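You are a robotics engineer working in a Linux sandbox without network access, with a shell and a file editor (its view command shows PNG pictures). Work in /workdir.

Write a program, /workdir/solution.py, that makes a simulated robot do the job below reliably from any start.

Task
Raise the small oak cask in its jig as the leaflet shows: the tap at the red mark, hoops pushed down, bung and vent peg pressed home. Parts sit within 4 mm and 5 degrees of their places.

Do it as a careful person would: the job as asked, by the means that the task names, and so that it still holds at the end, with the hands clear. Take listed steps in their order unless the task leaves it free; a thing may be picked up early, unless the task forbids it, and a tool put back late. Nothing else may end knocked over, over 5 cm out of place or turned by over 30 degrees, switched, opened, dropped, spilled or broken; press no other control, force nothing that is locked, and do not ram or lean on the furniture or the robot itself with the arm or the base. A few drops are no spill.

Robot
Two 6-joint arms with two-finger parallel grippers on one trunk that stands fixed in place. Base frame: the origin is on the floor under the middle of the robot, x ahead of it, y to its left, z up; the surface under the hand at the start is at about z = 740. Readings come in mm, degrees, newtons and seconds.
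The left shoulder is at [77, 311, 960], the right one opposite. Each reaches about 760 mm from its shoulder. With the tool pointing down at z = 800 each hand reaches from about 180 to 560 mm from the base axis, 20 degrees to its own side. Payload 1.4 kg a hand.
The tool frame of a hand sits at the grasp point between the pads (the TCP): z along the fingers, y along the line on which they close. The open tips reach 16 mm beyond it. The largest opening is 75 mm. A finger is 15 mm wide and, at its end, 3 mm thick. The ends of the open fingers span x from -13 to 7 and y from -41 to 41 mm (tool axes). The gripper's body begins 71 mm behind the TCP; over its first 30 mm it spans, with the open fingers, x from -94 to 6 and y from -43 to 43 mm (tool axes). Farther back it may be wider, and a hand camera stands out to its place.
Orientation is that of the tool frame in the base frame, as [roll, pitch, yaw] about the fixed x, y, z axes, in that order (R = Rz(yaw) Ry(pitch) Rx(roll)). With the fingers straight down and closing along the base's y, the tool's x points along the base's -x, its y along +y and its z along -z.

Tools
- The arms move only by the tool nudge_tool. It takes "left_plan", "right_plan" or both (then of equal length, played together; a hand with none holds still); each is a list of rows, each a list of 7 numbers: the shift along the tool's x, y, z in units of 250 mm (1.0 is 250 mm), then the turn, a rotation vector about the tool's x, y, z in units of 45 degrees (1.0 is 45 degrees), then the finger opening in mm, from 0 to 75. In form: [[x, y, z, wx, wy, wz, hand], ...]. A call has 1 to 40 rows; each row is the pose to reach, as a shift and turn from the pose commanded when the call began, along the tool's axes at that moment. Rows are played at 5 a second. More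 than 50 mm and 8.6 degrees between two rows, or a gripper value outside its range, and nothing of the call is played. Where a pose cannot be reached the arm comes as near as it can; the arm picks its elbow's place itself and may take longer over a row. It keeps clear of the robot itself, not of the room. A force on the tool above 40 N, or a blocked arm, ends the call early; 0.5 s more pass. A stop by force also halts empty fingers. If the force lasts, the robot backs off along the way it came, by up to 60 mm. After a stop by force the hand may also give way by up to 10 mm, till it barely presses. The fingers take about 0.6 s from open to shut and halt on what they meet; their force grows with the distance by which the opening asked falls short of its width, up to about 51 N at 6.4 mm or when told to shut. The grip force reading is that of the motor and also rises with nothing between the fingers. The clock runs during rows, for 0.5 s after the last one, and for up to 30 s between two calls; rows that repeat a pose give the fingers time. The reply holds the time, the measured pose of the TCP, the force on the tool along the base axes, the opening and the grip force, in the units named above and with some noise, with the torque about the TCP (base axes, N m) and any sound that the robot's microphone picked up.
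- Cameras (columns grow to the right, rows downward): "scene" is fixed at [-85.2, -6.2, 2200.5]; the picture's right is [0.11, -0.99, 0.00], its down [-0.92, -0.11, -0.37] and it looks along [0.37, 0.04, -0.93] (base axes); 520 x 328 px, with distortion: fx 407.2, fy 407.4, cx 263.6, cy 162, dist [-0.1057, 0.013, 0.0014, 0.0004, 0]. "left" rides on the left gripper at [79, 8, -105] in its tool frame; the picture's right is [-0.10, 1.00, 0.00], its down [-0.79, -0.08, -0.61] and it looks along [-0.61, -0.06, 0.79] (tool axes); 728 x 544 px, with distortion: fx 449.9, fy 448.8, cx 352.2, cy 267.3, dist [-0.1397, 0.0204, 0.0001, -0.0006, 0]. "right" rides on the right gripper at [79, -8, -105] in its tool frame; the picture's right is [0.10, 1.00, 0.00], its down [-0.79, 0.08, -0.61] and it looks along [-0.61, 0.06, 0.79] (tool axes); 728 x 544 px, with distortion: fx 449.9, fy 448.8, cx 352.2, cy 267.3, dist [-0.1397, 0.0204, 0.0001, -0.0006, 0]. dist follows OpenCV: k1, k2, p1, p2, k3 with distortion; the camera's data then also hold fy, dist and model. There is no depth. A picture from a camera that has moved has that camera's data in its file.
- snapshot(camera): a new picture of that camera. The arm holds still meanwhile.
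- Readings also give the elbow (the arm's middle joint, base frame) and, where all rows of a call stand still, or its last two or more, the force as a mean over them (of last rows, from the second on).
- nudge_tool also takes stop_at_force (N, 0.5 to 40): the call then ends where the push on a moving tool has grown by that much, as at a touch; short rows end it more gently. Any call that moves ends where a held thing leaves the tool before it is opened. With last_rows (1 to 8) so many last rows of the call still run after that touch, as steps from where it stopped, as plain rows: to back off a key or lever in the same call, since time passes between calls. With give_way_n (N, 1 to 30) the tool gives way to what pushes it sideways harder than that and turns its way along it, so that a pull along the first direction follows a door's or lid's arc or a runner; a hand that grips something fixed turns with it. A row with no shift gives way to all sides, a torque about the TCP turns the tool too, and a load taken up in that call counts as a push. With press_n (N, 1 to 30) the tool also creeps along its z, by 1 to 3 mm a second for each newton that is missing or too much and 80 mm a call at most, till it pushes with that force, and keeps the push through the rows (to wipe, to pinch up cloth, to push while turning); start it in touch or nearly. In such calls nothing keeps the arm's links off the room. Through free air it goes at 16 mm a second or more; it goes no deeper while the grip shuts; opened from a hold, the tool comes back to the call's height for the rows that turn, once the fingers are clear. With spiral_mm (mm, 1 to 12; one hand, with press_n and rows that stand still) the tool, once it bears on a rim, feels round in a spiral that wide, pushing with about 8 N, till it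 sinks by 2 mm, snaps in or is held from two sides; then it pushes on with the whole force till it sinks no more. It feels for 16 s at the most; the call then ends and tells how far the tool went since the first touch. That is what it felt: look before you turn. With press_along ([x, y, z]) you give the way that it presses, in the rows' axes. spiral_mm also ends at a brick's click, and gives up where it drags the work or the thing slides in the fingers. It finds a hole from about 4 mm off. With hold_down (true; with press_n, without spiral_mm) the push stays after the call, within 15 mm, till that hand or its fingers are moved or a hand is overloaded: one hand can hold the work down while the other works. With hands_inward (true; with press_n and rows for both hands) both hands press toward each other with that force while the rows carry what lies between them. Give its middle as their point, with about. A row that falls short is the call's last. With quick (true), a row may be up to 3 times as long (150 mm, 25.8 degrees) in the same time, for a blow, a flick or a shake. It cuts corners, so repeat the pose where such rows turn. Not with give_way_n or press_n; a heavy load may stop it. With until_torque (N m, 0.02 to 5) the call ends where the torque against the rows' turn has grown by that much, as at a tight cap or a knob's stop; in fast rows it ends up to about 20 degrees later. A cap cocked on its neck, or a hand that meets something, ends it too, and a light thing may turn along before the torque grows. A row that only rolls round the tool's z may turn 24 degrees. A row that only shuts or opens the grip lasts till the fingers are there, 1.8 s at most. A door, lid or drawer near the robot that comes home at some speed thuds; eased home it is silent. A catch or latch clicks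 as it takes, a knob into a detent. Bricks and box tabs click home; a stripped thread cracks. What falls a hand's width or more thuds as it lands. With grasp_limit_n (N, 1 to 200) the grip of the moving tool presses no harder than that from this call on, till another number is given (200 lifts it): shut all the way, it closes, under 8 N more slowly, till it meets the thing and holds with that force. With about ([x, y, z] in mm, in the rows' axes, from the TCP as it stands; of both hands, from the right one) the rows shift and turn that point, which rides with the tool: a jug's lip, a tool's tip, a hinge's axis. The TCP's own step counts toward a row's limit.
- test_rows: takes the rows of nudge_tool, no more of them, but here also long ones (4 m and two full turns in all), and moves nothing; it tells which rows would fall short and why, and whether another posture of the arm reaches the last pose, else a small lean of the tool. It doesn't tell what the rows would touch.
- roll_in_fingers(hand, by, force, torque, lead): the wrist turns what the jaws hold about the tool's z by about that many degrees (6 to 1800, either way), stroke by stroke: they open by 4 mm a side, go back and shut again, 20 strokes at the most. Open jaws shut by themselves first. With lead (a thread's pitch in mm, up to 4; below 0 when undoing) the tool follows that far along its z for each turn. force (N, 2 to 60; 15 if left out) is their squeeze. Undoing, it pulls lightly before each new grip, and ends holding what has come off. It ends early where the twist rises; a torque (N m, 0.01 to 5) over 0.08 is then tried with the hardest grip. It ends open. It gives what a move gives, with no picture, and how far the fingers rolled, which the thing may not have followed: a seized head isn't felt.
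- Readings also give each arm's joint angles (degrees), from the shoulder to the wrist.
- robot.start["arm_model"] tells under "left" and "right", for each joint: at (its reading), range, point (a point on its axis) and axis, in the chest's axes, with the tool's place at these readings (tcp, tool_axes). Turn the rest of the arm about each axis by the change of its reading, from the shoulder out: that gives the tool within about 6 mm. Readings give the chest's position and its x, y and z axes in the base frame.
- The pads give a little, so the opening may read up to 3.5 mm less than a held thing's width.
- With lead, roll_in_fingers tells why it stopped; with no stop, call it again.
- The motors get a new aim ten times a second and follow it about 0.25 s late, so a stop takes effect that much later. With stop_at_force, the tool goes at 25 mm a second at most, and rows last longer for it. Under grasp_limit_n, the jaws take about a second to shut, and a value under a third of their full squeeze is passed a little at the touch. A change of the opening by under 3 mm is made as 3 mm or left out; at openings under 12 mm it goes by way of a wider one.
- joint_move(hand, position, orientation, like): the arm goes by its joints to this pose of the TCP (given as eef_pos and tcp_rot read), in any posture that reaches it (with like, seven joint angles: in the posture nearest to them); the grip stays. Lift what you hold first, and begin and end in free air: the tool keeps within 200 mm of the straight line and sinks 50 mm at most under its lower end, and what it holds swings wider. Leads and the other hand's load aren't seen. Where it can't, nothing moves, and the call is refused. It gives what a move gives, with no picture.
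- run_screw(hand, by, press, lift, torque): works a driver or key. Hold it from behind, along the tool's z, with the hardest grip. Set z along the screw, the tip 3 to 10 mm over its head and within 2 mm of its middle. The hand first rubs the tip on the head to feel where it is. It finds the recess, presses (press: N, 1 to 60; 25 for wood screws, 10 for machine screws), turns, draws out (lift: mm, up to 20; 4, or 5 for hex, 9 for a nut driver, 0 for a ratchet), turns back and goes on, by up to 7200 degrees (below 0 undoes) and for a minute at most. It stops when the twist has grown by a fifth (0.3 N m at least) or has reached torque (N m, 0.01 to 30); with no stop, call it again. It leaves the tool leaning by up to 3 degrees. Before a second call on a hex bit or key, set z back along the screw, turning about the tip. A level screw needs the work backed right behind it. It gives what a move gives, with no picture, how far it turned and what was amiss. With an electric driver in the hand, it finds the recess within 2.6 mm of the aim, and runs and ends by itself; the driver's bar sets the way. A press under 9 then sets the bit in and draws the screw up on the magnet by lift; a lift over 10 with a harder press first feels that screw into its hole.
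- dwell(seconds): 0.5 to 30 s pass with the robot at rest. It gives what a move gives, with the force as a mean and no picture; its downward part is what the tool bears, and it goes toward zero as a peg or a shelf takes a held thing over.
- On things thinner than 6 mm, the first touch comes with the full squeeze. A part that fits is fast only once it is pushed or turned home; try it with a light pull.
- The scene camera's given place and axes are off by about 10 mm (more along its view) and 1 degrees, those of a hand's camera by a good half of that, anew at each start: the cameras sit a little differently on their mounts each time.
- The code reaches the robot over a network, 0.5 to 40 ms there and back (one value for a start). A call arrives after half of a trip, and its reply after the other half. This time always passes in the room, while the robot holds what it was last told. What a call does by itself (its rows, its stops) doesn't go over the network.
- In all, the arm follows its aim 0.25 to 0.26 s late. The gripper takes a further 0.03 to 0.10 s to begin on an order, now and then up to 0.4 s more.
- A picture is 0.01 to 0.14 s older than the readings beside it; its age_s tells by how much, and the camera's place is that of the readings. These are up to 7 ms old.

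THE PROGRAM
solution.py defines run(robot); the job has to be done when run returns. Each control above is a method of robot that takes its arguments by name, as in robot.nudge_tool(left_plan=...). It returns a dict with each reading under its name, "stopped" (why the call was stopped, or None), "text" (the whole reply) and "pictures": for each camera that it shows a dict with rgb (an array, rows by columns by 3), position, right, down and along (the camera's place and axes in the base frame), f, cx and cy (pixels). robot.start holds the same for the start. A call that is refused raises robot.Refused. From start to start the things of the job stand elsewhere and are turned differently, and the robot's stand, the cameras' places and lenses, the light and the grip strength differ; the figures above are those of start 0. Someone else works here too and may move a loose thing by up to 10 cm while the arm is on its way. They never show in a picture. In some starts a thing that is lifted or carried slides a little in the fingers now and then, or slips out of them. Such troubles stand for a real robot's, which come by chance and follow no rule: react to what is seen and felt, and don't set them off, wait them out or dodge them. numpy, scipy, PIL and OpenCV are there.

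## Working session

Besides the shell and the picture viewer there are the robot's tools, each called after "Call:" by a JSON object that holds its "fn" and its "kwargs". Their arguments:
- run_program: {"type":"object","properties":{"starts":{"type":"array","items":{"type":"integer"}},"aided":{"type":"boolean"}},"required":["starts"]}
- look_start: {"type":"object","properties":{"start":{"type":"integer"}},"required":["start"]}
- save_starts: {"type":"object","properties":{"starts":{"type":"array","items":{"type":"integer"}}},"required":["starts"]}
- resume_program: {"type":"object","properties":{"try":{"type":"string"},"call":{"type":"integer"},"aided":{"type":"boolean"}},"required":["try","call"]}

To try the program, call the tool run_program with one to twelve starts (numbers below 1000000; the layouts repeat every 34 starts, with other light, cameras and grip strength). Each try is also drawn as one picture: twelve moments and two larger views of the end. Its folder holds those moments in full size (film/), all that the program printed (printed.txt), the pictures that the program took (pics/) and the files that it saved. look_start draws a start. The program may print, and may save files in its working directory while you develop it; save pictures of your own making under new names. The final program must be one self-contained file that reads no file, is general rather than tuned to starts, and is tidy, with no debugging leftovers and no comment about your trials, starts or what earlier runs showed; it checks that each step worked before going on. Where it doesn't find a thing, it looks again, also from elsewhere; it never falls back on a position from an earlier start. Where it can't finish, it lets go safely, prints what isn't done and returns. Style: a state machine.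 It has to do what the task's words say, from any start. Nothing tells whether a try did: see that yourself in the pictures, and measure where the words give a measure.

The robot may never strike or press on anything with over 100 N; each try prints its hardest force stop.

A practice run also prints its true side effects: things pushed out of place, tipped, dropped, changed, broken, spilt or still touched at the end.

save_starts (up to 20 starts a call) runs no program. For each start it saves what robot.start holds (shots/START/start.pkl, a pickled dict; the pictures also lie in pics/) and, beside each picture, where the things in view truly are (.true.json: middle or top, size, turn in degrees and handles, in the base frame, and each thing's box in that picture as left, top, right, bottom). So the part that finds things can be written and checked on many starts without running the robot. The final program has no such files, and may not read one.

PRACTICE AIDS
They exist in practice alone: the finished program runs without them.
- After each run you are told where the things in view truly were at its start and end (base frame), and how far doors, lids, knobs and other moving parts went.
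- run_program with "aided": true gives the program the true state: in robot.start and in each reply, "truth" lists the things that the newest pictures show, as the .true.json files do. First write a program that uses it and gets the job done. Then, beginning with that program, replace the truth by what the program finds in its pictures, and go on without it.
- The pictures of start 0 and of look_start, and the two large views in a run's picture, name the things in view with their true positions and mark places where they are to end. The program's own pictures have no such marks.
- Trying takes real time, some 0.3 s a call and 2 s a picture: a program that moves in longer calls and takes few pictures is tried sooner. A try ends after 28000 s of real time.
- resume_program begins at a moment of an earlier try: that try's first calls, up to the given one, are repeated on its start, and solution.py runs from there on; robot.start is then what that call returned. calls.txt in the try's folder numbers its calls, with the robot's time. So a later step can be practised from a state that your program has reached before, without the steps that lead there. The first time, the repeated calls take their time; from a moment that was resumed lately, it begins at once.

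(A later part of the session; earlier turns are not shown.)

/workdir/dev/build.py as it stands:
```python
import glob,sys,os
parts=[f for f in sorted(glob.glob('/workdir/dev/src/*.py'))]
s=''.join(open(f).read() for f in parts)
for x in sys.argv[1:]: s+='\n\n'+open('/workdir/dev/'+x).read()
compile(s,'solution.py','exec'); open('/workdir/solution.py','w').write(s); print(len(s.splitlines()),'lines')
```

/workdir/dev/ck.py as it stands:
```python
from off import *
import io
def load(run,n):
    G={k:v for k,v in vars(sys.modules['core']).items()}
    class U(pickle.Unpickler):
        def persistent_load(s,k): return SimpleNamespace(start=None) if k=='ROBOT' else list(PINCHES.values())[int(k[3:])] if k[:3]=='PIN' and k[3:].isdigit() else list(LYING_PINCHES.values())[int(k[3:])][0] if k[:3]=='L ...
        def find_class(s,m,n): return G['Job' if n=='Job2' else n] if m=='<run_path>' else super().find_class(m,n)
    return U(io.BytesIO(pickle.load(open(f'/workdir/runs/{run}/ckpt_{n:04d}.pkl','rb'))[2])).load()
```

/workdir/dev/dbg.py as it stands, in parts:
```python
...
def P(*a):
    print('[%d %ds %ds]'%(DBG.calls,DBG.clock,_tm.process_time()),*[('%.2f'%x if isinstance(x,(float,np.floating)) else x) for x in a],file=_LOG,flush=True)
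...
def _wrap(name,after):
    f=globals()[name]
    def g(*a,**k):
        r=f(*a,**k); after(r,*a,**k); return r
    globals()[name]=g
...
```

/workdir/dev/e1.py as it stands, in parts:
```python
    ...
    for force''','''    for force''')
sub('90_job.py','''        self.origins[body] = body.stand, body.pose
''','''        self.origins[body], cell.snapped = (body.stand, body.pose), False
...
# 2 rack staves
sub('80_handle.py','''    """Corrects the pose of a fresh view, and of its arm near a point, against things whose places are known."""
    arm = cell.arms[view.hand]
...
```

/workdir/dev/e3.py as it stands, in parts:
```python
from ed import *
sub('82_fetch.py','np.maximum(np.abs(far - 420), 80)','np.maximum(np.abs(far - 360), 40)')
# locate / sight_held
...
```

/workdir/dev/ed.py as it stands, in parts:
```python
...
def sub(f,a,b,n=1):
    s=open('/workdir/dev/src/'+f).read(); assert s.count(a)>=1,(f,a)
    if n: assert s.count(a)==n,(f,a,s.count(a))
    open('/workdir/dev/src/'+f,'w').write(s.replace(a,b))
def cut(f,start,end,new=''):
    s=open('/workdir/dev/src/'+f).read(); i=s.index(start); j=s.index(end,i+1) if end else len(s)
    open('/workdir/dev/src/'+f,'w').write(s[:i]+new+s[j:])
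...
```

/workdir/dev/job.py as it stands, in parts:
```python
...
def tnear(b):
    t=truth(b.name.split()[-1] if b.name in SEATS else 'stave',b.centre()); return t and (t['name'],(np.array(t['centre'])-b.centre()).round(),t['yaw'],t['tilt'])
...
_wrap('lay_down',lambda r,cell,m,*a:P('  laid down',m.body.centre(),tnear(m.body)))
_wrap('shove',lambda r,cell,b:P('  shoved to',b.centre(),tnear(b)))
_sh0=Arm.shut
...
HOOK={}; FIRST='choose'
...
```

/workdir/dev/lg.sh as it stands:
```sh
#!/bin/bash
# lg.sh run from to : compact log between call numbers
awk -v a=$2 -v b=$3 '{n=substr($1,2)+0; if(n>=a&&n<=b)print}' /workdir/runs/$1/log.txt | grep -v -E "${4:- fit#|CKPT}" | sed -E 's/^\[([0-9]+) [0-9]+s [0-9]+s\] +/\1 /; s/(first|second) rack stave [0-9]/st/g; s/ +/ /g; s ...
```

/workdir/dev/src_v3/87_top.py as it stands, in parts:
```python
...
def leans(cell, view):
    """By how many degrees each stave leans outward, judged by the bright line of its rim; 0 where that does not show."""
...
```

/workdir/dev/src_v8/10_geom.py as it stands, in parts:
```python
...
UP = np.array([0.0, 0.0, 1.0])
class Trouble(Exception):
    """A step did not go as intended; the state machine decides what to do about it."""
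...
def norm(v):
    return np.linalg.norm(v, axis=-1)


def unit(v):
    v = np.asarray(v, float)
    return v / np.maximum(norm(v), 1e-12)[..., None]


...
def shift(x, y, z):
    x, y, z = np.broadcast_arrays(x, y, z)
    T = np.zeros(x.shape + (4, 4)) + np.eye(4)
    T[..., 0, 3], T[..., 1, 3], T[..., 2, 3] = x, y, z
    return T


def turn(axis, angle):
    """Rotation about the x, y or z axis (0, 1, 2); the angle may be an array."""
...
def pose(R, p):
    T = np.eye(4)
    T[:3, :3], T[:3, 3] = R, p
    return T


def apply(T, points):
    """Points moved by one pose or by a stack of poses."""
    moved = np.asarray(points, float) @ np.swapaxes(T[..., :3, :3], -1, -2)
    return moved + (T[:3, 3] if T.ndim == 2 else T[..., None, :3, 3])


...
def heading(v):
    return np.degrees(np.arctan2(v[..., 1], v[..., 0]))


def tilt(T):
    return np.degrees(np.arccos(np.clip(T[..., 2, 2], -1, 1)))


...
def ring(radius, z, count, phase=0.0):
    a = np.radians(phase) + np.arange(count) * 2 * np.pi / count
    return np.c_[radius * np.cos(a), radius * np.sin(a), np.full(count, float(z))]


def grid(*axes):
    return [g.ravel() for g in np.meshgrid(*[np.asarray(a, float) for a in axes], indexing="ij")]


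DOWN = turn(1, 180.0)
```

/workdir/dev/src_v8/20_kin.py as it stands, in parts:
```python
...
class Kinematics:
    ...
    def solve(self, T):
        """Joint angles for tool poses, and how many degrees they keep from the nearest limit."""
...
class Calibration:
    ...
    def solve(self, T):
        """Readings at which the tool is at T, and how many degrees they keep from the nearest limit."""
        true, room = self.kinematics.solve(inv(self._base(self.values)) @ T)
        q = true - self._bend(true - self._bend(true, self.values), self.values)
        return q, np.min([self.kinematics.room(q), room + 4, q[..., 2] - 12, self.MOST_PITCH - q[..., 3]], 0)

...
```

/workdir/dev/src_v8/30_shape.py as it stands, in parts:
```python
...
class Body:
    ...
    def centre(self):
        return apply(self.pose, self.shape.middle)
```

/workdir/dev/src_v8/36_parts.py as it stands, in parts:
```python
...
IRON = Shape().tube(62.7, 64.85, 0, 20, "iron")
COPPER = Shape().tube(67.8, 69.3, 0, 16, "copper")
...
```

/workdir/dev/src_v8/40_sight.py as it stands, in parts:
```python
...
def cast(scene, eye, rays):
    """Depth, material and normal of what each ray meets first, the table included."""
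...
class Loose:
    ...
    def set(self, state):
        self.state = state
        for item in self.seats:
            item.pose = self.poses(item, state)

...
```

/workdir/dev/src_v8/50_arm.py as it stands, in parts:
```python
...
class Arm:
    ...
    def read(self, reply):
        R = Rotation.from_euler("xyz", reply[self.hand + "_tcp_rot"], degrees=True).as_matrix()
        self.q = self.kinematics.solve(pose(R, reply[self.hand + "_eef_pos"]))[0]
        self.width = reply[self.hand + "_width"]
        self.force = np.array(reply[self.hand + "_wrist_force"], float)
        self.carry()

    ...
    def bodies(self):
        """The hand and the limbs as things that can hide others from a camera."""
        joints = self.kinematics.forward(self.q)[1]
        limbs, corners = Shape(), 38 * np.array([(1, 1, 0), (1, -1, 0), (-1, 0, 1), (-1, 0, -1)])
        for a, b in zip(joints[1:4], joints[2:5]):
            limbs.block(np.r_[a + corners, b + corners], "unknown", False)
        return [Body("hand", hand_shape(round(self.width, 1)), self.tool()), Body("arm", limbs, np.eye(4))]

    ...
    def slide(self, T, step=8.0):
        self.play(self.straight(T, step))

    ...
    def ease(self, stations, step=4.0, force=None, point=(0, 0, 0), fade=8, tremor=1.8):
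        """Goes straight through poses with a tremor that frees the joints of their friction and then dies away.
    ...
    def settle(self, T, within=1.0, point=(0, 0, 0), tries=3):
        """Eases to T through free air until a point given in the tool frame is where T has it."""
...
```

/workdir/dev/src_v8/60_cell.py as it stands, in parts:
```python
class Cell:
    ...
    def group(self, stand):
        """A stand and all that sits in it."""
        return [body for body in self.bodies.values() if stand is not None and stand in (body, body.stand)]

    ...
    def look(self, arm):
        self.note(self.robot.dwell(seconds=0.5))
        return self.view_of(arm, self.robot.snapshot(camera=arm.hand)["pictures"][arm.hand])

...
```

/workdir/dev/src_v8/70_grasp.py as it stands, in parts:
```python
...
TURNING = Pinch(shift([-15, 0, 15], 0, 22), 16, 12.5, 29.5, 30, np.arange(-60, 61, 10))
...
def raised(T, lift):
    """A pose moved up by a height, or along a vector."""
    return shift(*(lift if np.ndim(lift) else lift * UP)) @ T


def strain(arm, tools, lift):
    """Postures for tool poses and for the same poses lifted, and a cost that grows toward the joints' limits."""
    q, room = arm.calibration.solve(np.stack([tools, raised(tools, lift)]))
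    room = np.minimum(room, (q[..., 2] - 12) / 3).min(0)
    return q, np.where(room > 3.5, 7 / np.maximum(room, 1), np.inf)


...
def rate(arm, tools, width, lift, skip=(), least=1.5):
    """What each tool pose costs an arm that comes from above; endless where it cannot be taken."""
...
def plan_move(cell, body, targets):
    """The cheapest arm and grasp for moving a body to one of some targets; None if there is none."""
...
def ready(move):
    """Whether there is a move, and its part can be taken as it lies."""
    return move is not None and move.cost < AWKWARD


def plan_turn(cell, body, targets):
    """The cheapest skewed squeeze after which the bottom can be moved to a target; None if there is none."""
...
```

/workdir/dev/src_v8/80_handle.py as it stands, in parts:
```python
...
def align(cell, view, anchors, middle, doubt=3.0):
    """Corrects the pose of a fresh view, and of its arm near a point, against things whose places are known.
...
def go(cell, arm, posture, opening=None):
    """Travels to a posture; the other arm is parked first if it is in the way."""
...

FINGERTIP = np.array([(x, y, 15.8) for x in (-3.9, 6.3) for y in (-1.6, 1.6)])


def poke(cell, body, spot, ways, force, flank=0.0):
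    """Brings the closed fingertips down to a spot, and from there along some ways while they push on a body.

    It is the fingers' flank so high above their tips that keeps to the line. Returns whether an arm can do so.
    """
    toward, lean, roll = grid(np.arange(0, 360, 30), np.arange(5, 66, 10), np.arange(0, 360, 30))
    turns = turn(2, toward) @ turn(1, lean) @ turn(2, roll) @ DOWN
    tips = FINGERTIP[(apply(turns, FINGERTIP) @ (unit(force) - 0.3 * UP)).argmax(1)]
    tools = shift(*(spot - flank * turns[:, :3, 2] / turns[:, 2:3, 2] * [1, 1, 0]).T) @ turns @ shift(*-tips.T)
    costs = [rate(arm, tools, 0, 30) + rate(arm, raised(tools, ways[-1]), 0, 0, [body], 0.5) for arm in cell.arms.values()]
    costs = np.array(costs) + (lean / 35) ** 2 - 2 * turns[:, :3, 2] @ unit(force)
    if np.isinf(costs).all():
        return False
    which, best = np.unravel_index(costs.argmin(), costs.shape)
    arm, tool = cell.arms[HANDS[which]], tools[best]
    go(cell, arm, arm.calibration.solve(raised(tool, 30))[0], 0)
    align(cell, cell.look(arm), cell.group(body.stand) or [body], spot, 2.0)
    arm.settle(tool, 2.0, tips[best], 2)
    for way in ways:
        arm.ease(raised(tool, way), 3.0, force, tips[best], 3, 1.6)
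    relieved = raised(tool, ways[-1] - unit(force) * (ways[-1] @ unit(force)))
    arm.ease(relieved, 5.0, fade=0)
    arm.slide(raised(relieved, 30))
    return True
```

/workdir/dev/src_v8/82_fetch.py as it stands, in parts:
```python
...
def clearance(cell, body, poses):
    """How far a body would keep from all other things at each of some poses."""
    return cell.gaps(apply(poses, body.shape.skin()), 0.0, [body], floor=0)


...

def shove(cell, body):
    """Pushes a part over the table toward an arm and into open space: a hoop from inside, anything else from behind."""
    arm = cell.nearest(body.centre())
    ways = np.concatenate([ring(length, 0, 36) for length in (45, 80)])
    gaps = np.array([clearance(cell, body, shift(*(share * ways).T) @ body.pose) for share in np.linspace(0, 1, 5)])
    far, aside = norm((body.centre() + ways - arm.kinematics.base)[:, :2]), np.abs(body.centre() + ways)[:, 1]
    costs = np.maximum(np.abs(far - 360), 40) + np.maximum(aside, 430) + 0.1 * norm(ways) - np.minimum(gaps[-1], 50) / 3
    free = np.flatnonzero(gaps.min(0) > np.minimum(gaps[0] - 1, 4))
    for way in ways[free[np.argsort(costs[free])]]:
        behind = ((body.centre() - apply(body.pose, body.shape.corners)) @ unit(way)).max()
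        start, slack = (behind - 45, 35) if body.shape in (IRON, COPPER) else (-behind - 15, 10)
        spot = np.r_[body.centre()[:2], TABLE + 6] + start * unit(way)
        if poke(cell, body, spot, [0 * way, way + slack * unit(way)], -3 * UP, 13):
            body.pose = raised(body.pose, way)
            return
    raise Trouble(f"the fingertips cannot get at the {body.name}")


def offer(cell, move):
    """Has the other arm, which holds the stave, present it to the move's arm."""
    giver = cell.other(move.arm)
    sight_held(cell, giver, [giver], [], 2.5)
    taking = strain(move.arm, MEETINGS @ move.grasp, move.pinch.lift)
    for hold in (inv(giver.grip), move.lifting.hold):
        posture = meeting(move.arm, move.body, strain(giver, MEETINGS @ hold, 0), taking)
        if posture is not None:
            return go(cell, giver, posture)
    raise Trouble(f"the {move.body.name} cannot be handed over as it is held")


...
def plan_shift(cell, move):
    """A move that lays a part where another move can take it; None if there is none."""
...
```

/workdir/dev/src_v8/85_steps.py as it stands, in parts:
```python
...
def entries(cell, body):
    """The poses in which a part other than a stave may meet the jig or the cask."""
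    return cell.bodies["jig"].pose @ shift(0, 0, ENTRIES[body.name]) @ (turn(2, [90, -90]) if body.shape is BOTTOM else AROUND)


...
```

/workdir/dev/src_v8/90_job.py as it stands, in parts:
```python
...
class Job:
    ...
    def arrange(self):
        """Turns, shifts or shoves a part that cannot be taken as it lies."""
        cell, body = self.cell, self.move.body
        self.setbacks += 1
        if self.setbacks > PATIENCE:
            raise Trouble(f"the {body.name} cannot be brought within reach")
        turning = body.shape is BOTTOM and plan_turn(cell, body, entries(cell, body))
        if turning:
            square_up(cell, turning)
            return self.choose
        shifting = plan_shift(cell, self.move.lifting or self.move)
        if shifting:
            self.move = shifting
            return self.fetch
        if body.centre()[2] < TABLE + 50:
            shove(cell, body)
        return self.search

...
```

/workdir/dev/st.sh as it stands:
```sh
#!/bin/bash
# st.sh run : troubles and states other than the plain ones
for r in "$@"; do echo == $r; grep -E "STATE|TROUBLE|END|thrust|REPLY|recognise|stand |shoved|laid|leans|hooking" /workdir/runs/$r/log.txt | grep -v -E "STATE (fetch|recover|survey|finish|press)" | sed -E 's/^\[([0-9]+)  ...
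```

```bash
cd /workdir/dev; ./st.sh 050_start40 050_start52 050_start42 | cut -c1-140; ./lg.sh 050_start40 120 136; ./lg.sh 050_start51 190 236 " fit#|CKPT|bear|steer"
```

```text
== 050_start40
90 STATE arrange
99 shoved to [711.3 130.1 750.9] ('cask bottom', ([-6., -1., 0.]), -92.0, 0)
99 STATE search
113 recognise True 3 30 [712.8 134. 750.8] tilt 0.54 z [-0. 0. 1.] x [0.1 1. -0.] ('cask bottom', ([-9., 4., 0.]), -95.0, 0)
119 recognise True 5 10 [712.4 137.4 752.2] tilt 0.70 z [-0. 0. 1.] x [0.1 1. -0.] ('cask bottom', ([-8., 1., -1.]), -95.0, 0)
120 STATE arrange
135 STATE arrange
144 shoved to [727.4 86.9 756.9] ('cask bottom', ([-1., 7., -6.]), -42.0, 0)
144 STATE search
158 recognise True 3 30 [736. 94.2 750.5] tilt 0.71 z [-0. 0. 1.] x [-0.7 0.7 -0.] ('cask bottom', ([-10., 1., 1.]), -41.0, 0)
165 recognise True 5 10 [734.8 95.6 752.] tilt 0.57 z [-0. 0. 1.] x [-0.8 0.7 -0.] ('cask bottom', ([-9., -1., -1.]), -41.0, 0)
166 STATE arrange
176 shoved to [719.4 53.3 752.] ('cask bottom', ([-1., 11., -1.]), -43.0, 0)
176 STATE search
190 recognise True 3 30 [728.3 65. 750.6] tilt 0.31 z [-0. 0. 1.] x [-0.7 0.7 -0.] ('cask bottom', ([-10., -1., 0.]), -43.0, 0)
197 recognise True 5 10 [726.6 64.9 752.] tilt 0.57 z [-0. 0. 1.] x [-0.7 0.7 -0.] ('cask bottom', ([-9., -1., -1.]), -43.0, 0)
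198 STATE arrange
208 shoved to [711.2 22.6 752.] ('cask bottom', ([-2., 13., -1.]), -47.0, 0)
208 STATE search
222 recognise True 3 30 [718.9 37. 750.7] tilt 0.24 z [-0. 0. 1.] x [-0.7 0.7 -0.] ('cask bottom', ([-10., -1., 0.]), -47.0, 0)
229 recognise True 5 10 [717.6 37. 752.] tilt 0.60 z [-0. 0. 1.] x [-0.7 0.7 -0.] ('cask bottom', ([-9., -1., -1.]), -47.0, 0)
230 STATE arrange
238 shoved to [740.1 76. 752.] ('cask bottom', ([-15., -3., -1.]), -43.0, 0)
238 STATE search
252 recognise True 3 30 [734.9 72.7 750.6] tilt 0.72 z [-0. 0. 1.] x [-0.7 0.7 -0.] ('cask bottom', ([-10., 0., 0.]), -43.0, 0)
259 recognise True 5 10 [733. 73.7 752.1] tilt 0.46 z [-0. 0. 1.] x [-0.7 0.7 -0.] ('cask bottom', ([-8., -1., -1.]), -43.0, 0)
260 STATE arrange
270 shoved to [725.2 29.4 752.1] ('cask bottom', ([-6., 14., -1.]), -45.0, 0)
270 STATE search
284 recognise True 3 30 [728.6 44.1 750.7] tilt 0.37 z [-0. 0. 1.] x [-0.7 0.7 -0.] ('cask bottom', ([-11., -1., 0.]), -44.0, 0)
291 recognise True 5 10 [725.7 44.4 752.1] tilt 0.35 z [-0. 0. 1.] x [-0.7 0.7 -0.] ('cask bottom', ([-8., -1., -1.]), -44.0, 0)
292 STATE arrange
292 TROUBLE arrange 9 Trouble('the bottom cannot be brought within reach')
292 STATE give_up
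294 END ['bottom', 'st', 'st', 'st', 'st', 'st', 'st', 'st', 'st', 'st', 'st', 'copper hoop', 'second iron hoop', 'head', 'bung', 'peg']
== 050_start52
88 STATE arrange
97 shoved to [695.9 20.6 750.7] ('cask bottom', ([-3., 13., 0.]), -91.0, 0)
97 STATE search
111 recognise True 3 30 [699.1 27.8 750.4] tilt 0.82 z [-0. 0. 1.] x [0. 1. -0.] ('cask bottom', ([-7., 7., 1.]), -90.0, 0)
118 recognise True 5 10 [699.2 32.7 751.9] tilt 0.78 z [-0. 0. 1.] x [0. 1. -0.] ('cask bottom', ([-7., 2., -1.]), -90.0, 0)
119 STATE arrange
128 shoved to [707. 77. 751.9] ('cask bottom', ([-8., -5., -1.]), -87.0, 0)
128 STATE search
142 recognise True 3 30 [708. 74. 750.3] tilt 0.57 z [-0. -0. 1.] x [-0. 1. 0.] ('cask bottom', ([-10., -2., 1.]), -88.0, 0)
149 recognise True 5 10 [706.4 72.7 751.6] tilt 0.68 z [-0. -0. 1.] x [-0. 1. 0.] ('cask bottom', ([-8., -1., -1.]), -88.0, 0)
150 STATE arrange
159 shoved to [714.2 117. 751.6] ('cask bottom', ([-6., 3., -1.]), -90.0, 0)
159 STATE search
173 recognise True 3 30 [716. 120.8 750.5] tilt 0.73 z [-0. 0. 1.] x [0. 1. -0.] ('cask bottom', ([-9., 3., 0.]), -91.0, 0)
179 recognise True 5 10 [715.3 123.5 751.7] tilt 0.59 z [-0. 0. 1.] x [0. 1. -0.] ('cask bottom', ([-8., 1., -1.]), -91.0, 0)
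180 STATE arrange
189 REPLY nudge_tool stopped in row 14 (left hand): the held thing left the tool; the commanded pose is now the measured one []
194 STATE arrange
202 shoved to [741.4 65.7 755.2] ('cask bottom', ([-6., 13., -4.]), -41.0, 0)
202 STATE search
216 recognise True 3 30 [744.4 78.1 749.8] tilt 0.47 z [-0. 0. 1.] x [-0.8 0.7 -0.] ('cask bottom', ([-10., 1., 1.]), -40.0, 0)
223 recognise True 5 10 [742.8 78.9 751.7] tilt 0.59 z [-0. 0. 1.] x [-0.8 0.7 -0.] ('cask bottom', ([-9., 0., -1.]), -40.0, 0)
224 STATE arrange
234 shoved to [735. 34.6 751.7] ('cask bottom', ([-5., 14., -1.]), -41.0, 0)
234 STATE search
248 recognise True 3 30 [738.8 50.9 750.6] tilt 0.36 z [-0. 0. 1.] x [-0.8 0.7 -0.] ('cask bottom', ([-10., -1., 0.]), -40.0, 0)
254 recognise True 5 10 [737.9 51.1 752.] tilt 0.49 z [-0. 0. 1.] x [-0.8 0.6 -0.] ('cask bottom', ([-9., -1., -1.]), -40.0, 0)
255 STATE arrange
265 shoved to [730. 6.8 752.] ('cask bottom', ([-5., 10., -1.]), -42.0, 0)
265 STATE search
279 recognise True 3 30 [732.3 11.3 751.1] tilt 0.65 z [-0. 0. 1.] x [-0.7 0.7 -0.] ('cask bottom', ([-8., 5., -0.]), -42.0, 0)
285 recognise True 5 10 [731.6 15.9 751.7] tilt 0.40 z [-0. 0. 1.] x [-0.7 0.7 -0.] ('cask bottom', ([-8., 0., -1.]), -42.0, 0)
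286 STATE arrange
286 TROUBLE arrange 9 Trouble('the bottom cannot be brought within reach')
286 STATE give_up
288 END ['bottom', 'st', 'st', 'st', 'st', 'st', 'st', 'st', 'st', 'st', 'st', 'copper hoop', 'second iron hoop', 'head', 'bung', 'peg']
== 050_start42
87 STATE arrange
87 TROUBLE arrange 2 Trouble('the fingertips cannot get at the bottom')
87 STATE search
100 recognise True 3 30 [730.3 23.8 750.7] tilt 0.39 z [-0. 0. 1.] x [-0. 1. -0.] ('cask bottom', ([12., 0., 0.]), -89.0, 0)
101 STATE arrange
101 TROUBLE arrange 4 Trouble('the fingertips cannot get at the bottom')
101 STATE search
114 recognise True 3 30 [730.7 23.7 750.4] tilt 0.42 z [-0. 0. 1.] x [-0. 1. -0.] ('cask bottom', ([11., 0., 1.]), -89.0, 0)
115 STATE arrange
115 TROUBLE arrange 6 Trouble('the fingertips cannot get at the bottom')
115 STATE search
128 recognise True 3 30 [731.1 23.7 750.3] tilt 0.40 z [-0. 0. 1.] x [-0. 1. -0.] ('cask bottom', ([11., 0., 1.]), -89.0, 0)
129 STATE arrange
129 TROUBLE arrange 8 Trouble('the fingertips cannot get at the bottom')
129 STATE give_up
131 END ['bottom', 'st', 'st', 'st', 'st', 'st', 'st', 'st', 'st', 'st', 'st', 'copper hoop', 'second iron hoop', 'head', 'bung', 'peg']
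120 DONE bottom None ('cask bottom', array([-8., 1., -1.]), -95.0, 0) ----------
120 STATE arrange
123 locate bottom 0.95/0.85/50
126 locate bottom 0.90/0.83/50
129 reached bottom left lean 50 skew 60 err [-1.3 -1.5 0.7]
130 shut 17.10
134 locate bottom 0.93/0.85/39
135 DONE bottom None ('cask bottom', array([-8., -2., -6.]), -38.0, 0) ----------
135 STATE arrange
190 DONE bottom None ('cask bottom', array([-14., -8., 0.]), -50.0, 0) ----------
190 STATE arrange
193 locate bottom 0.94/0.76/50
196 locate bottom 0.93/0.84/56
197 reached bottom left lean 50 skew 30 err [0.5 0.2 0.3]
198 shut 15.80
202 locate bottom 0.95/0.79/43
203 DONE bottom None ('cask bottom', array([-14., -9., -3.]), -20.0, 0) ----------
203 STATE fetch bottom left pinch lean 45 from None slot None
206 locate bottom 0.96/0.78/53
209 locate bottom 0.95/0.80/44
212 reached bottom left lean 45 skew 0 err [0.3 -0.8 0.2]
213 shut 15.20
215 picked bottom left w 15.20 q [-4.2 70.2 35. 34.6 14.1 7.9]
217 locate bottom 0.94/0.75/46
220 locate bottom 0.86/0.79/49 [-0.6 -1.3 57.3] [0.4 -2.6] 89.70
224 locate bottom 0.90/0.81/48 [-1.1 -0.6 45.9] [0.3 -0.] 90.00
234 locate bottom 0.94/0.86/31 [0.2 -0.1 29.2] [-0. -0.1] 89.90
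235 DONE bottom jig ('cask bottom', array([-14., -7., 0.]), -90.0, 0) ----------
235 STATE fetch st left pinch 0 lean 30 from None slot 0
```

```bash
cd /workdir/dev; cat > t50.py <<'E'
from ck import *
for run,n in (('050_start40',90),('050_start52',88),('050_start42',87),('050_start38',92),('050_start51',87)):
    job=load(run,n); cell=job.cell; b=cell.bodies['bottom']; J=cell.bodies['jig'].pose
    print(run,'bottom',b.centre(),heading(b.pose[:,0]).round(),'jig',J[:2,3],'leaflet',cell.leaflet.pose[:3,3],cell.leaflet.shape.middle,cell.leaflet.shape.half,tilt(cell.leaflet.pose).round())
    for arm in cell.arms.values():
        if run=='050_start40': print(arm.kinematics.links,arm.kinematics.offset,arm.kinematics.wrist,arm.kinematics.limits.round().tolist())
        p=TURNING; tools=b.pose@p.poses; q,c=strain(arm,tools,p.lift); able=np.isfinite(c)
        full=rate(arm,tools,p.opening,p.lift,[b])
        for sk in sorted(set(p.skews)):
            m=p.skews==sk
            if (able&m).any(): print('  ',arm.hand,'skew',sk,'reach leans',sorted(set(p.leans[able&m].astype(int).tolist())),'free',sorted(set(p.leans[np.isfinite(full)&m].astype(int).tolist())))
E
python t50.py
```

```text
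050_start40 bottom [697.41  51.3  750.87] 90.0 jig [547.35  91.24] leaflet [799.35   0.   740.  ] [100.  70. 155.] [100. 225. 175.] 12.0
[264.   252.28  74.03] 19.982242116439284 [ -44.      0.02 -166.29] [[-173.0, 148.0], [-88.0, 118.0], [-12.0, 161.0], [-74.0, 102.0], [-88.0, 88.0], [-118.0, 118.0]]
   left skew 30.0 reach leans [65, 70] free []
   left skew 40.0 reach leans [55, 60, 65, 70] free []
   left skew 50.0 reach leans [50, 55, 60, 65, 70] free []
   left skew 60.0 reach leans [50, 55, 60, 65, 70] free []
[263.95 252.25  73.94] 20.02823007656942 [ -43.97    0.03 -166.33] [[-148.0, 173.0], [-88.0, 118.0], [-12.0, 161.0], [-74.0, 102.0], [-88.0, 88.0], [-118.0, 118.0]]
   right skew -60.0 reach leans [60, 65, 70] free []
   right skew -50.0 reach leans [60, 65, 70] free []
   right skew -40.0 reach leans [65, 70] free []
   right skew -30.0 reach leans [70] free []
050_start52 bottom [711.34  62.88 750.69] 88.0 jig [547.64  89.64] leaflet [787.64   0.   740.  ] [100.  85. 155.] [100. 220. 175.] 12.0
   left skew 30.0 reach leans [70] free []
   left skew 40.0 reach leans [60, 65, 70] free []
   left skew 50.0 reach leans [55, 60, 65, 70] free []
   left skew 60.0 reach leans [55, 60, 65, 70] free []
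   right skew -60.0 reach leans [70] free []
   right skew -50.0 reach leans [70] free []
050_start42 bottom [728.26  24.46 750.82] 91.0 jig [574.59  90.4 ] leaflet [818.59   0.   740.  ] [100. 140. 155.] [100. 225. 175.] 12.0
   left skew 40.0 reach leans [70] free []
   left skew 50.0 reach leans [65, 70] free []
   left skew 60.0 reach leans [60, 65, 70] free []
   right skew -60.0 reach leans [70] free []
050_start38 bottom [717.7   84.72 750.78] 93.0 jig [543.5  133.92] leaflet [795.5   0.  740. ] [100. 135. 155.] [100. 220. 175.] 12.0
   left skew 30.0 reach leans [65, 70] free []
   left skew 40.0 reach leans [60, 65, 70] free []
   left skew 50.0 reach leans [55, 60, 65, 70] free []
   left skew 60.0 reach leans [50, 55, 60, 65, 70] free []
050_start51 bottom [711.78 145.56 750.76] 82.0 jig [554.21 147.12] leaflet [802.21   0.   740.  ] [100. 105. 155.] [100. 200. 175.] 12.0
   left skew -60.0 reach leans [55, 60, 65, 70] free []
   left skew -50.0 reach leans [65, 70] free []
   left skew 40.0 reach leans [60, 65, 70] free []
   left skew 50.0 reach leans [55, 60, 65, 70] free []
   left skew 60.0 reach leans [50, 55, 60, 65, 70] free []
```

```bash
cd /workdir/dev; cp -r src src_v9; grep -n "poke\|FINGERTIP\|shove" src/*.py job.py dbg.py | cut -c1-140; python - <<'E'
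from ed import *
cut('80_handle.py','\n\nFINGERTIP = ',None,'')
cut('82_fetch.py','def shove(cell, body):','def offer(cell, move):','''FINGERTIP = np.array([(x, y, 15.8) for x in (-3.9, 6.3) for y in (-1.6, 1.6)])


def purchase(body, way):
    """The spot just above a part at which the fingertips best draw it along a way: inside a hoop's wall, or on its top."""
    reach = ((apply(body.pose, body.shape.corners) - body.centre()) @ unit(way)).max()
    if body.shape in (IRON, COPPER):
        return body.centre() + (reach - 9) * unit(way) + (body.shape.half[2] + 3) * UP
    spot = body.centre() + 0.55 * reach * unit(way) + 100 * UP
    return spot - (min(cast([body], spot, unit(ring(6, -100, 8)))[0].min(), 100) - 4) * UP


def plan_touch(arm, body, spot, way):
    """The cheapest pose of the closed fingers with a corner at a spot that stays free along a way: cost, pose, corner."""
    toward, lean, roll = grid(heading(spot - arm.kinematics.base) + np.arange(-45, 46, 15), range(15, 76, 5), range(0, 360, 30))
    turns = turn(2, toward) @ turn(1, -lean) @ turn(2, roll) @ DOWN
    tips = FINGERTIP[apply(turns, FINGERTIP)[..., 2].argmin(1)]
    tools = shift(*spot) @ turns @ shift(*-tips.T)
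    costs = (lean / 35) ** 2 + rate(arm, tools, 0, 30)
    for share in (1, 0.5, 0.25, 0.75):
        able = np.isfinite(costs)
        costs[able] += rate(arm, raised(tools[able], share * way), 0, 30, [body], 4) / 4
    return costs.min(), tools[costs.argmin()], tips[costs.argmin()]


def plan_drag(cell, body):
    """The free way that brings a part nearest to an arm and into open space, with an arm and its touch."""
    ways = np.concatenate([np.zeros((1, 3)), *(ring(length, 0, 48) for length in (40, 80, 130, 190, 250))])
    gaps = np.array([clearance(cell, body, shift(*(share * ways).T) @ body.pose) for share in np.linspace(0, 1, 9)])
    ends = (body.centre() + ways)[:, :2]
    far = np.min([norm(ends - arm.kinematics.base[:2]) for arm in cell.arms.values()], 0)
    costs = np.maximum(np.abs(far - 400), 40) + np.maximum(np.abs(ends[:, 1]), 430) + 0.05 * norm(ways) - np.minimum(gaps[-1], 50) / 3
    free = 1 + np.flatnonzero(gaps.min(0)[1:] > min(gaps[0, 0] - 1, 4))
    for way in ways[free[np.argsort(costs[free])]][:60]:
        touches = {arm: plan_touch(arm, body, purchase(body, way), way) for arm in cell.arms.values()}
        arm = min(touches, key=lambda arm: touches[arm][0])
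        if np.isfinite(touches[arm][0]):
            return way, arm, *touches[arm][1:]
    raise Trouble(f"the fingertips cannot get at the {body.name}")


def drag(cell, body):
    """Draws a part over the table with the closed fingertips pressed on it."""
    way, arm, tool, tip = plan_drag(cell, body)
    go(cell, arm, arm.calibration.solve(raised(tool, 30))[0], 0)
    align(cell, cell.look(arm), cell.group(body.stand) or [body], apply(tool, tip), 3.0)
    arm.settle(tool, 2.0, tip, 2)
    arm.ease(raised(tool, -5), 3.0, -3 * UP, tip, 2, 1.5)
    for share in (0.1, 0.4, 0.7, 1):
        arm.ease(raised(tool, share * way - 5 * UP), 5.0, 1.5 * unit(way) - 3 * UP, tip, 0, 1.0)
    body.pose = raised(body.pose, way)
    arm.ease(raised(tool, way), fade=0)
    arm.slide(raised(tool, way + 30 * UP))


''')
sub('90_job.py','shove(cell, body)','drag(cell, body)')
sub('90_job.py','Turns, shifts or shoves','Turns, shifts or drags')
s=open('job.py').read()
s=s.replace("_wrap('shove',lambda r,cell,b:P('  shoved to',b.centre(),tnear(b)))","_wrap('drag',lambda r,cell,b:P('  shoved to',b.centre(),tnear(b)))\n_wrap('plan_drag',lambda r,cell,b:P('  shoved plan',r[0],r[1].hand,'lean',180-tilt(r[2]),'x',r[2][:3,0],tnear(b)))")
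open('job.py','w').write(s)
E
grep -n "^def cast" -A14 src/40_sight.py; cat > t51.py <<'E'
from ck import *
for run,n in (('050_start40',90),('050_start52',88),('050_start42',87),('050_start38',92),('050_start51',87)):
    job=load(run,n); cell=job.cell; b=cell.bodies['bottom']; J=cell.bodies['jig'].pose
    print(run,'bottom',b.centre(),heading(b.pose[:,0]).round(),'jig',J[:2,3],[(k,v.centre()[:2].round()) for k,v in cell.bodies.items() if k.endswith('rack')])
    for k in range(5):
        t=time.time()
        m=plan_move(cell,b,entries(cell,b))
        if ready(m): print('  ready',m.arm.hand,m.cost); break
        tm=plan_turn(cell,b,entries(cell,b)); sh=plan_shift(cell,m)
        way,arm,tool,tip=plan_drag(cell,b)
        print('  turn',bool(tm),'shift',bool(sh),'drag',way,arm.hand,'lean',(180-tilt(tool)).round(),'x',tool[:3,0],'spot',apply(tool,tip)-b.centre(),round(time.time()-t,1))
        b.pose=raised(b.pose,way)
E
python t51.py
```

```text
src/80_handle.py:227:FINGERTIP = np.array([(x, y, 15.8) for x in (-3.9, 6.3) for y in (-1.6, 1.6)])
src/80_handle.py:230:def poke(cell, body, spot, ways, force, flank=0.0):
src/80_handle.py:237:    tips = FINGERTIP[(apply(turns, FINGERTIP) @ (unit(force) - 0.3 * UP)).argmax(1)]
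src/82_fetch.py:23:def shove(cell, body):
src/82_fetch.py:35:        if poke(cell, body, spot, [0 * way, way + slack * unit(way)], -3 * UP, 13):
src/90_job.py:65:        """Turns, shifts or shoves a part that cannot be taken as it lies."""
src/90_job.py:79:            shove(cell, body)
job.py:19:_wrap('shove',lambda r,cell,b:P('  shoved to',b.centre(),tnear(b)))
86:def cast(scene, eye, rays):
87-    """Depth, material and normal of what each ray meets first, the table included."""
88-    depth = np.where(rays[:, 2] < -1e-3, (TABLE - eye[2]) / np.minimum(rays[:, 2], -1e-3), 1e4)
89-    beyond = off_table(eye + rays * depth[:, None])
90-    kind, normal = np.where(beyond, KIND["unknown"], KIND["table"]), np.tile(UP, (len(rays), 1))
91-    for body in scene:
92-        R = body.pose[:3, :3]
93-        t, material, facing = body.shape.cast(apply(inv(body.pose), eye), rays @ R)
94-        closer = t < depth
95-        depth[closer], kind[closer], normal[closer] = t[closer], material[closer], facing[closer] @ R.T
96-    return depth, kind, normal
97-
98-
99-def expect(view, body, scene, most=420):
100-    """The edges of a body that should show in a view, each with the colour step to look for."""
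050_start40 bottom [697.41  51.3  750.87] 90.0 jig [547.35  91.24] [('first rack', array([407., 349.])), ('second rack', array([ 431., -149.]))]
  turn False shift False drag [  0. 250.   0.] left lean 40.0 x [-0.07 -1.   -0.  ] spot [ 0.   30.42 14.87] 0.8
  turn True shift False drag [-164.54   95.      0.  ] left lean 35.0 x [-0.39  0.78 -0.5 ] spot [-25.78  14.88   4.  ] 1.8
  ready left 1.7531933748421769
050_start52 bottom [711.34  62.88 750.69] 88.0 jig [547.64  89.64] [('first rack', array([ 415., -171.])), ('second rack', array([404., 392.]))]
  turn False shift False drag [-32.63 247.86   0.  ] left lean 40.0 x [-0.05 -1.   -0.  ] spot [-3.92 29.78 14.87] 0.7
  turn True shift False drag [-183.53  -49.18    0.  ] left lean 30.0 x [0.17 0.88 0.43] spot [-29.36  -7.87   4.  ] 1.1
  ready left 1.6836678275638006
050_start42 bottom [728.26  24.46 750.82] 91.0 jig [574.59  90.4 ] [('first rack', array([459., 339.])), ('second rack', array([ 448., -212.]))]
  turn False shift False drag [  0. 250.   0.] left lean 50.0 x [-0.09 -1.   -0.  ] spot [ 0.   30.4  14.83] 0.7
  turn True shift False drag [-130.    0.    0.] left lean 40.0 x [-0.35 -0.75 -0.56] spot [-29.11   0.     4.  ] 1.3
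  turn True shift False drag [-48.7   63.47   0.  ] left lean 15.0 x [-0.24 -0.94 -0.22] spot [-18.51  24.12   4.  ] 1.3
  ready left 3.09103292990628
050_start38 bottom [717.7   84.72 750.78] 93.0 jig [543.5  133.92] [('first rack', array([ 462., -163.])), ('second rack', array([424., 400.]))]
  turn False shift False drag [-32.63 247.86   0.  ] left lean 40.0 x [-0.01 -1.   -0.  ] spot [-3.96 30.07 14.87] 0.9
  turn True shift False drag [-130.    0.    0.] left lean 25.0 x [-0.01  0.98 -0.21] spot [-29.4   0.    4. ] 1.3
  ready left 1.9312079320809632
050_start51 bottom [711.78 145.56 750.76] 82.0 jig [554.21 147.12] [('first rack', array([422., -57.])), ('second rack', array([421., 426.]))]
  turn False shift False drag [-10.44  79.32   0.  ] left lean 40.0 x [ 0.07 -1.   -0.  ] spot [-3.84 29.14 14.97] 0.8
  turn True shift False drag [  0. 130.   0.] left lean 35.0 x [ 0.19 -0.98 -0.  ] spot [ 0.   30.17 14.99] 0.9
  turn True shift False drag [-188.37  -24.8     0.  ] left lean 25.0 x [0.13 0.97 0.21] spot [-30.11  -3.96   4.  ] 0.9
  ready left 1.612248303181426
```

```bash
cd /workdir/dev; cat > h_bottom.py <<'E'
HOOK['choose']=lambda s:s.cell.bodies['bottom'].stand is s.cell.bodies['jig']
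E
python build.py dbg.py job.py h_bottom.py
```

```text
2927 lines
```

Call:
{"fn": "resume_program", "kwargs": {"try": "050_start42", "call": 87, "aided": true}}

```text
start 42: the program ran to its end; ended at 733 s after 188 calls; force stops 0; side effects: none; picture: runs/051_start42/film.png
truly, at the start (base frame, mm): tap stave middle [391.0, -133.0, 821.0], turned -58.0 degrees; oak stave middle [430.0, -170.0, 821.0], turned -58.0 degrees; oak stave middle [458.0, -214.0, 821.0], turned -58.0 degrees; oak stave middle [485.0, -258.0, 821.0], turned -58.0 degrees; oak stave middle [513.0, -302.0, 821.0], turned -58.0 degrees; oak stave middle [479.0, 443.0, 821.0], turned -94.0 degrees; oak stave middle [475.0, 391.0, 821.0], turned -94.0 degrees; oak stave middle [473.0, 340.0, 821.0], turned -94.0 degrees; oak stave middle [468.0, 288.0, 821.0], turned -94.0 degrees; oak stave middle [464.0, 236.0, 821.0], turned -94.0 degrees; iron hoop middle [691.0, 303.0, 750.0], turned -104.0 degrees; iron hoop middle [773.0, 503.0, 750.0], turned -80.0 degrees; copper hoop middle [748.0, -306.0, 748.0], turned -101.0 degrees; cask bottom middle [742.0, 24.0, 751.0], turned -89.0 degrees; cask head middle [724.0, -130.0, 750.0], turned -117.0 degrees; rubber bung middle [459.0, -405.0, 761.0], turned -119.0 degrees
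truly, at the end (base frame, mm): tap stave middle [391.0, -133.0, 821.0], turned -58.0 degrees; oak stave middle [430.0, -170.0, 821.0], turned -58.0 degrees; oak stave middle [458.0, -214.0, 821.0], turned -58.0 degrees; oak stave middle [485.0, -258.0, 821.0], turned -58.0 degrees; oak stave middle [513.0, -302.0, 821.0], turned -58.0 degrees; oak stave middle [479.0, 443.0, 821.0], turned -94.0 degrees; oak stave middle [475.0, 391.0, 821.0], turned -94.0 degrees; oak stave middle [473.0, 340.0, 821.0], turned -94.0 degrees; oak stave middle [468.0, 288.0, 821.0], turned -94.0 degrees; oak stave middle [464.0, 236.0, 821.0], turned -94.0 degrees; iron hoop middle [590.0, 90.0, 765.0], turned -97.0 degrees; iron hoop middle [773.0, 503.0, 750.0], turned -80.0 degrees; copper hoop middle [748.0, -306.0, 748.0], turned -101.0 degrees; cask bottom middle [742.0, 24.0, 751.0], turned -88.0 degrees; cask head middle [724.0, -130.0, 750.0], turned -117.0 degrees; rubber bung middle [459.0, -405.0, 761.0], turned -119.0 degrees
Giving up: the bottom cannot be brought within reach. Not in place: bottom, first rack stave 0, first rack stave 1, first rack stave 2, first rack stave 3, first rack stave 4, second rack stave 0, second rack stave 1, second rack stave 2, second rack stave 3, second rack stave 4, copper hoop, second iron hoop, head, bung, peg.
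END left 16 clock 732.7
```

```bash
cd /workdir/dev; ./lg.sh 051_start42 0 150 "CKPT" 190
```

```text
87 RESUME /workdir/runs/050_start42/ckpt_0087.pkl 0.57
88 DONE first iron hoop jig ('iron hoop', array([14., -0., 0.]), -136.0, 0) ----------
88 STATE arrange
88 shoved plan [0. 250. 0.] left lean 50.00 x [-0.1 -1. -0.] ('cask bottom', array([14., -0., 0.]), -89.0, 0)
91 fit#0 align ['091_left'] bottom 0.92/0.84/26 [-1.5 1.5 -2. -0.2 0.4 0.2]
99 shoved to [728.3 274.5 750.8] ('cask bottom', array([14., -250., 0.]), -89.0, 0)
99 STATE search
112 recognise True 3 30 [730.3 22.8 751.2] tilt 0.44 z [-0. -0. 1.] x [-0. 1. 0.] ('cask bottom', array([12., 1., -0.]), -89.0, 0)
113 DONE bottom None ('cask bottom', array([12., 1., -0.]), -89.0, 0) ----------
113 STATE arrange
113 shoved plan [0. 250. 0.] left lean 50.00 x [-0.1 -1. -0.] ('cask bottom', array([12., 1., -0.]), -89.0, 0)
117 fit#35 align ['117_left'] bottom 0.94/0.84/32 [-0.4 -3.2 -1.8 0. 0.4 -0.1]
125 shoved to [730.3 272.8 751.2] ('cask bottom', array([11., -249., -0.]), -89.0, 0)
125 STATE search
138 recognise True 3 30 [731.5 21.9 751.1] tilt 0.58 z [-0. -0. 1.] x [-0. 1. 0.] ('cask bottom', array([9., 2., -0.]), -89.0, 0)
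139 DONE bottom None ('cask bottom', array([9., 2., -0.]), -89.0, 0) ----------
139 STATE arrange
139 shoved plan [0. 250. 0.] left lean 50.00 x [-0.1 -1. -0.] ('cask bottom', array([9., 2., -0.]), -89.0, 0)
143 fit#70 align ['143_left'] bottom 0.93/0.83/27 [0.6 -3.3 -1.8 -0.1 0.3 0.1]
```

```bash
cd /workdir/dev; cat pv.py; cat off.py | head -40; ls /workdir/runs/051_start42/pics | head -30 | tr '\n' ' '; cat > t52.py <<'E'
from ck import *
job=load('051_start42',88); cell=job.cell; arm=cell.arms['left']
fits,log,_=pickle.load(open('/workdir/runs/051_start42/fits.pkl','rb'))
for e in log:
    if e[0]=='ease' and e[1]<100:
        _,call,hand,q0,qg,q,cmd,held,force,fade,trem,sag,F=e
        f=lambda q:apply(arm.calibration.tool(q),[0,0,15.8])
        print(call,'goal',f(qg),'got',f(q)-f(qg),'cmd',f(cmd)-f(qg),'force',force,F)
E
python t52.py
```

```text
from off import *
r=Run(sys.argv[1]); ims=[]
for n in map(int,sys.argv[2:]):
    k=min(range(len(r.snaps)),key=lambda i:abs(r.snaps[i]-n)); im=gam(cv2.imread(r.files[k]),0.75); im=np.ascontiguousarray(cv2.resize(im,None,fx=0.6,fy=0.6,interpolation=cv2.INTER_AREA))
    cv2.putText(im,'%d %s'%(r.snaps[k],os.path.basename(r.files[k])),(4,16),0,0.5,(0,255,255),1,cv2.LINE_AA); ims.append(im)
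sheet(ims,'/workdir/pics/a.png',3,None,1)
from core import *
import glob,os,json,re
SH={k:v for k,v in list(globals().items()) if isinstance(v,Shape)}
def unsh(s):
    if isinstance(s,str): return SH[s]
    o=Shape(); o.planes,o.kinds,o.tubes,o.edges=s[1:5]; o._cover(s[5]); return o
class Run:
    def __init__(s,name):
        s.dir=glob.glob('/workdir/runs/%s*'%name)[0] if not os.path.isdir('/workdir/runs/'+name) else '/workdir/runs/'+name
        D=pickle.load(open(s.dir+'/fits.pkl','rb')); s.fits,s.log=D[:2]
        s.files=sorted([f for f in glob.glob(s.dir+'/pics/*.png') if not os.path.basename(f).startswith('000')],key=lambda f:int(os.path.basename(f).split('_')[0]))
        s.snaps=[int(l.split()[0]) for l in open(s.dir+'/calls.txt') if 'snapshot' in l]
        ks=[v[0]['k'] for r in s.fits for v in r['views'] if 'k' in v[0]]; s.skip=len(s.files)-1-max(ks) if ks and 'RESUME' in open(s.dir+('/log.txt' if os.path.exists(s.dir+'/log.txt') else '/printed.txt')).read(300) else 0
        if len(D)>2: s.skip=len(s.files)-D[2]
        s.start=int(s.dir.split('start')[-1].split('_')[0])
    def rgb(s,meta):
        n,c=meta['id'].split('_'); n=int(n)
        f=s.dir+'/pics/000_%s.png'%c if n==0 else s.files[meta['k']+s.skip if 'k' in meta else s.snaps.index(n)]
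        return cv2.imread(f)[:,:,::-1].copy()
    def view(s,meta,at,hand): 
        v=View(dict(meta,rgb=s.rgb(meta)),at,hand); v.meta=meta; return v
    def survey(s):
        V,jig,cal=s.log[0]; st=pickle.load(open('/workdir/shots/%d/start.pkl'%(s.start%34),'rb')); cell=Cell(SimpleNamespace(start=st))
        for h,a in cell.arms.items(): a.calibration.values,a.calibration.sightings,a.calibration.mounts=cal[h]
        cell.add('jig',JIG,jig); out=[]
        for meta,at,hand,q,bl in V:
            v=s.view(meta,at,hand); v.q=q; v.fingers=hand_shape(75); v.blockers=[Body(n,unsh(x),p) for n,x,p in bl]; v.cover(cell.own_hand(v)); out.append(v)
        return cell,out
    def show(s,k,scale=1,crop=None,after=True):
        r=s.fits[k]; B=[Body(n,unsh(x),p1 if after else p0) for n,x,p0,p1 in r['B']]; out=[]
        for (meta,at,hand,sc),at1 in zip(r['views'],r['after']):
            v=s.view(meta,at1 if after else at,hand); im=overlay(v,[B[i] for i in r['bodies']],[B[i] for i in sc],scale,crop)
            cv2.putText(im:=np.ascontiguousarray(im),'#%d %s'%(k,meta['id']),(4,34),0,0.55,(0,255,255),1,cv2.LINE_AA); out.append(im)
        return out
def refit(r,k,sig=None,pre=None):
    rec=r.fits[k]; B=[Body(n,unsh(x),p0.copy()) for n,x,p0,p1 in rec['B']]; V=[]; SC={}
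    for meta,at,hand,sc in rec['views']:
        v=r.view(meta,at.copy(),hand); V.append(v); SC[v]=[B[i] for i in sc]
    get=lambda key:V[key[1]] if key[0]=='v' else B[key[1]]
    L=[];C=[]
117_left.json 117_left.png 133_left.json 133_left.png 136_left.json 136_left.png 139_left.json 139_left.png 148_left.json 148_left.png 163_left.json 163_left.png 166_left.json 166_left.png 169_left.json 169_left.png 178_left.json 178_left.png 194_left.json 194_left.png 197_left.json 197_left.png 200_left.json 200_left.png 208_left.json 208_left.png 222_left.json 222_left.png 226_left.json 226_left.png 92 goal [731.37  59.52 768.86] got [-0.56  0.19 -0.82] cmd [ 0.69 -0.09  1.74] force None [-1.4 -0.4 -0.1]
93 goal [731.4   59.54 763.86] got [ 0.35 -0.34  1.5 ] cmd [-19.4    7.88 -36.09] force [-0. -0. -3.] [ 1.7 -0.5  2.3]
94 goal [731.51  84.53 763.95] got [ -7.89  10.93 -19.74] cmd [-17.14  20.67 -37.97] force [ 0.   1.5 -3. ] [ 2.2 -1.2 -0.1]
95 goal [731.82 159.53 764.2 ] got [-10.34  -3.66 -20.05] cmd [-17.77  18.26 -35.62] force [ 0.   1.5 -3. ] [-2.3 -1.1  3. ]
96 goal [732.14 234.53 764.46] got [ -9.62  -1.96 -19.18] cmd [-17.78  15.91 -33.4 ] force [ 0.   1.5 -3. ] [ 0.8 -1.7  1.3]
97 goal [732.45 309.53 764.71] got [-11.76   6.9  -19.15] cmd [-17.33  13.89 -31.43] force [ 0.   1.5 -3. ] [-3.6 -0.6  1.8]
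98 goal [732.42 309.51 769.71] got [ 0.41  1.81 -2.33] cmd [0.98 0.26 1.9 ] force None [-1.  -1.1  0. ]
```

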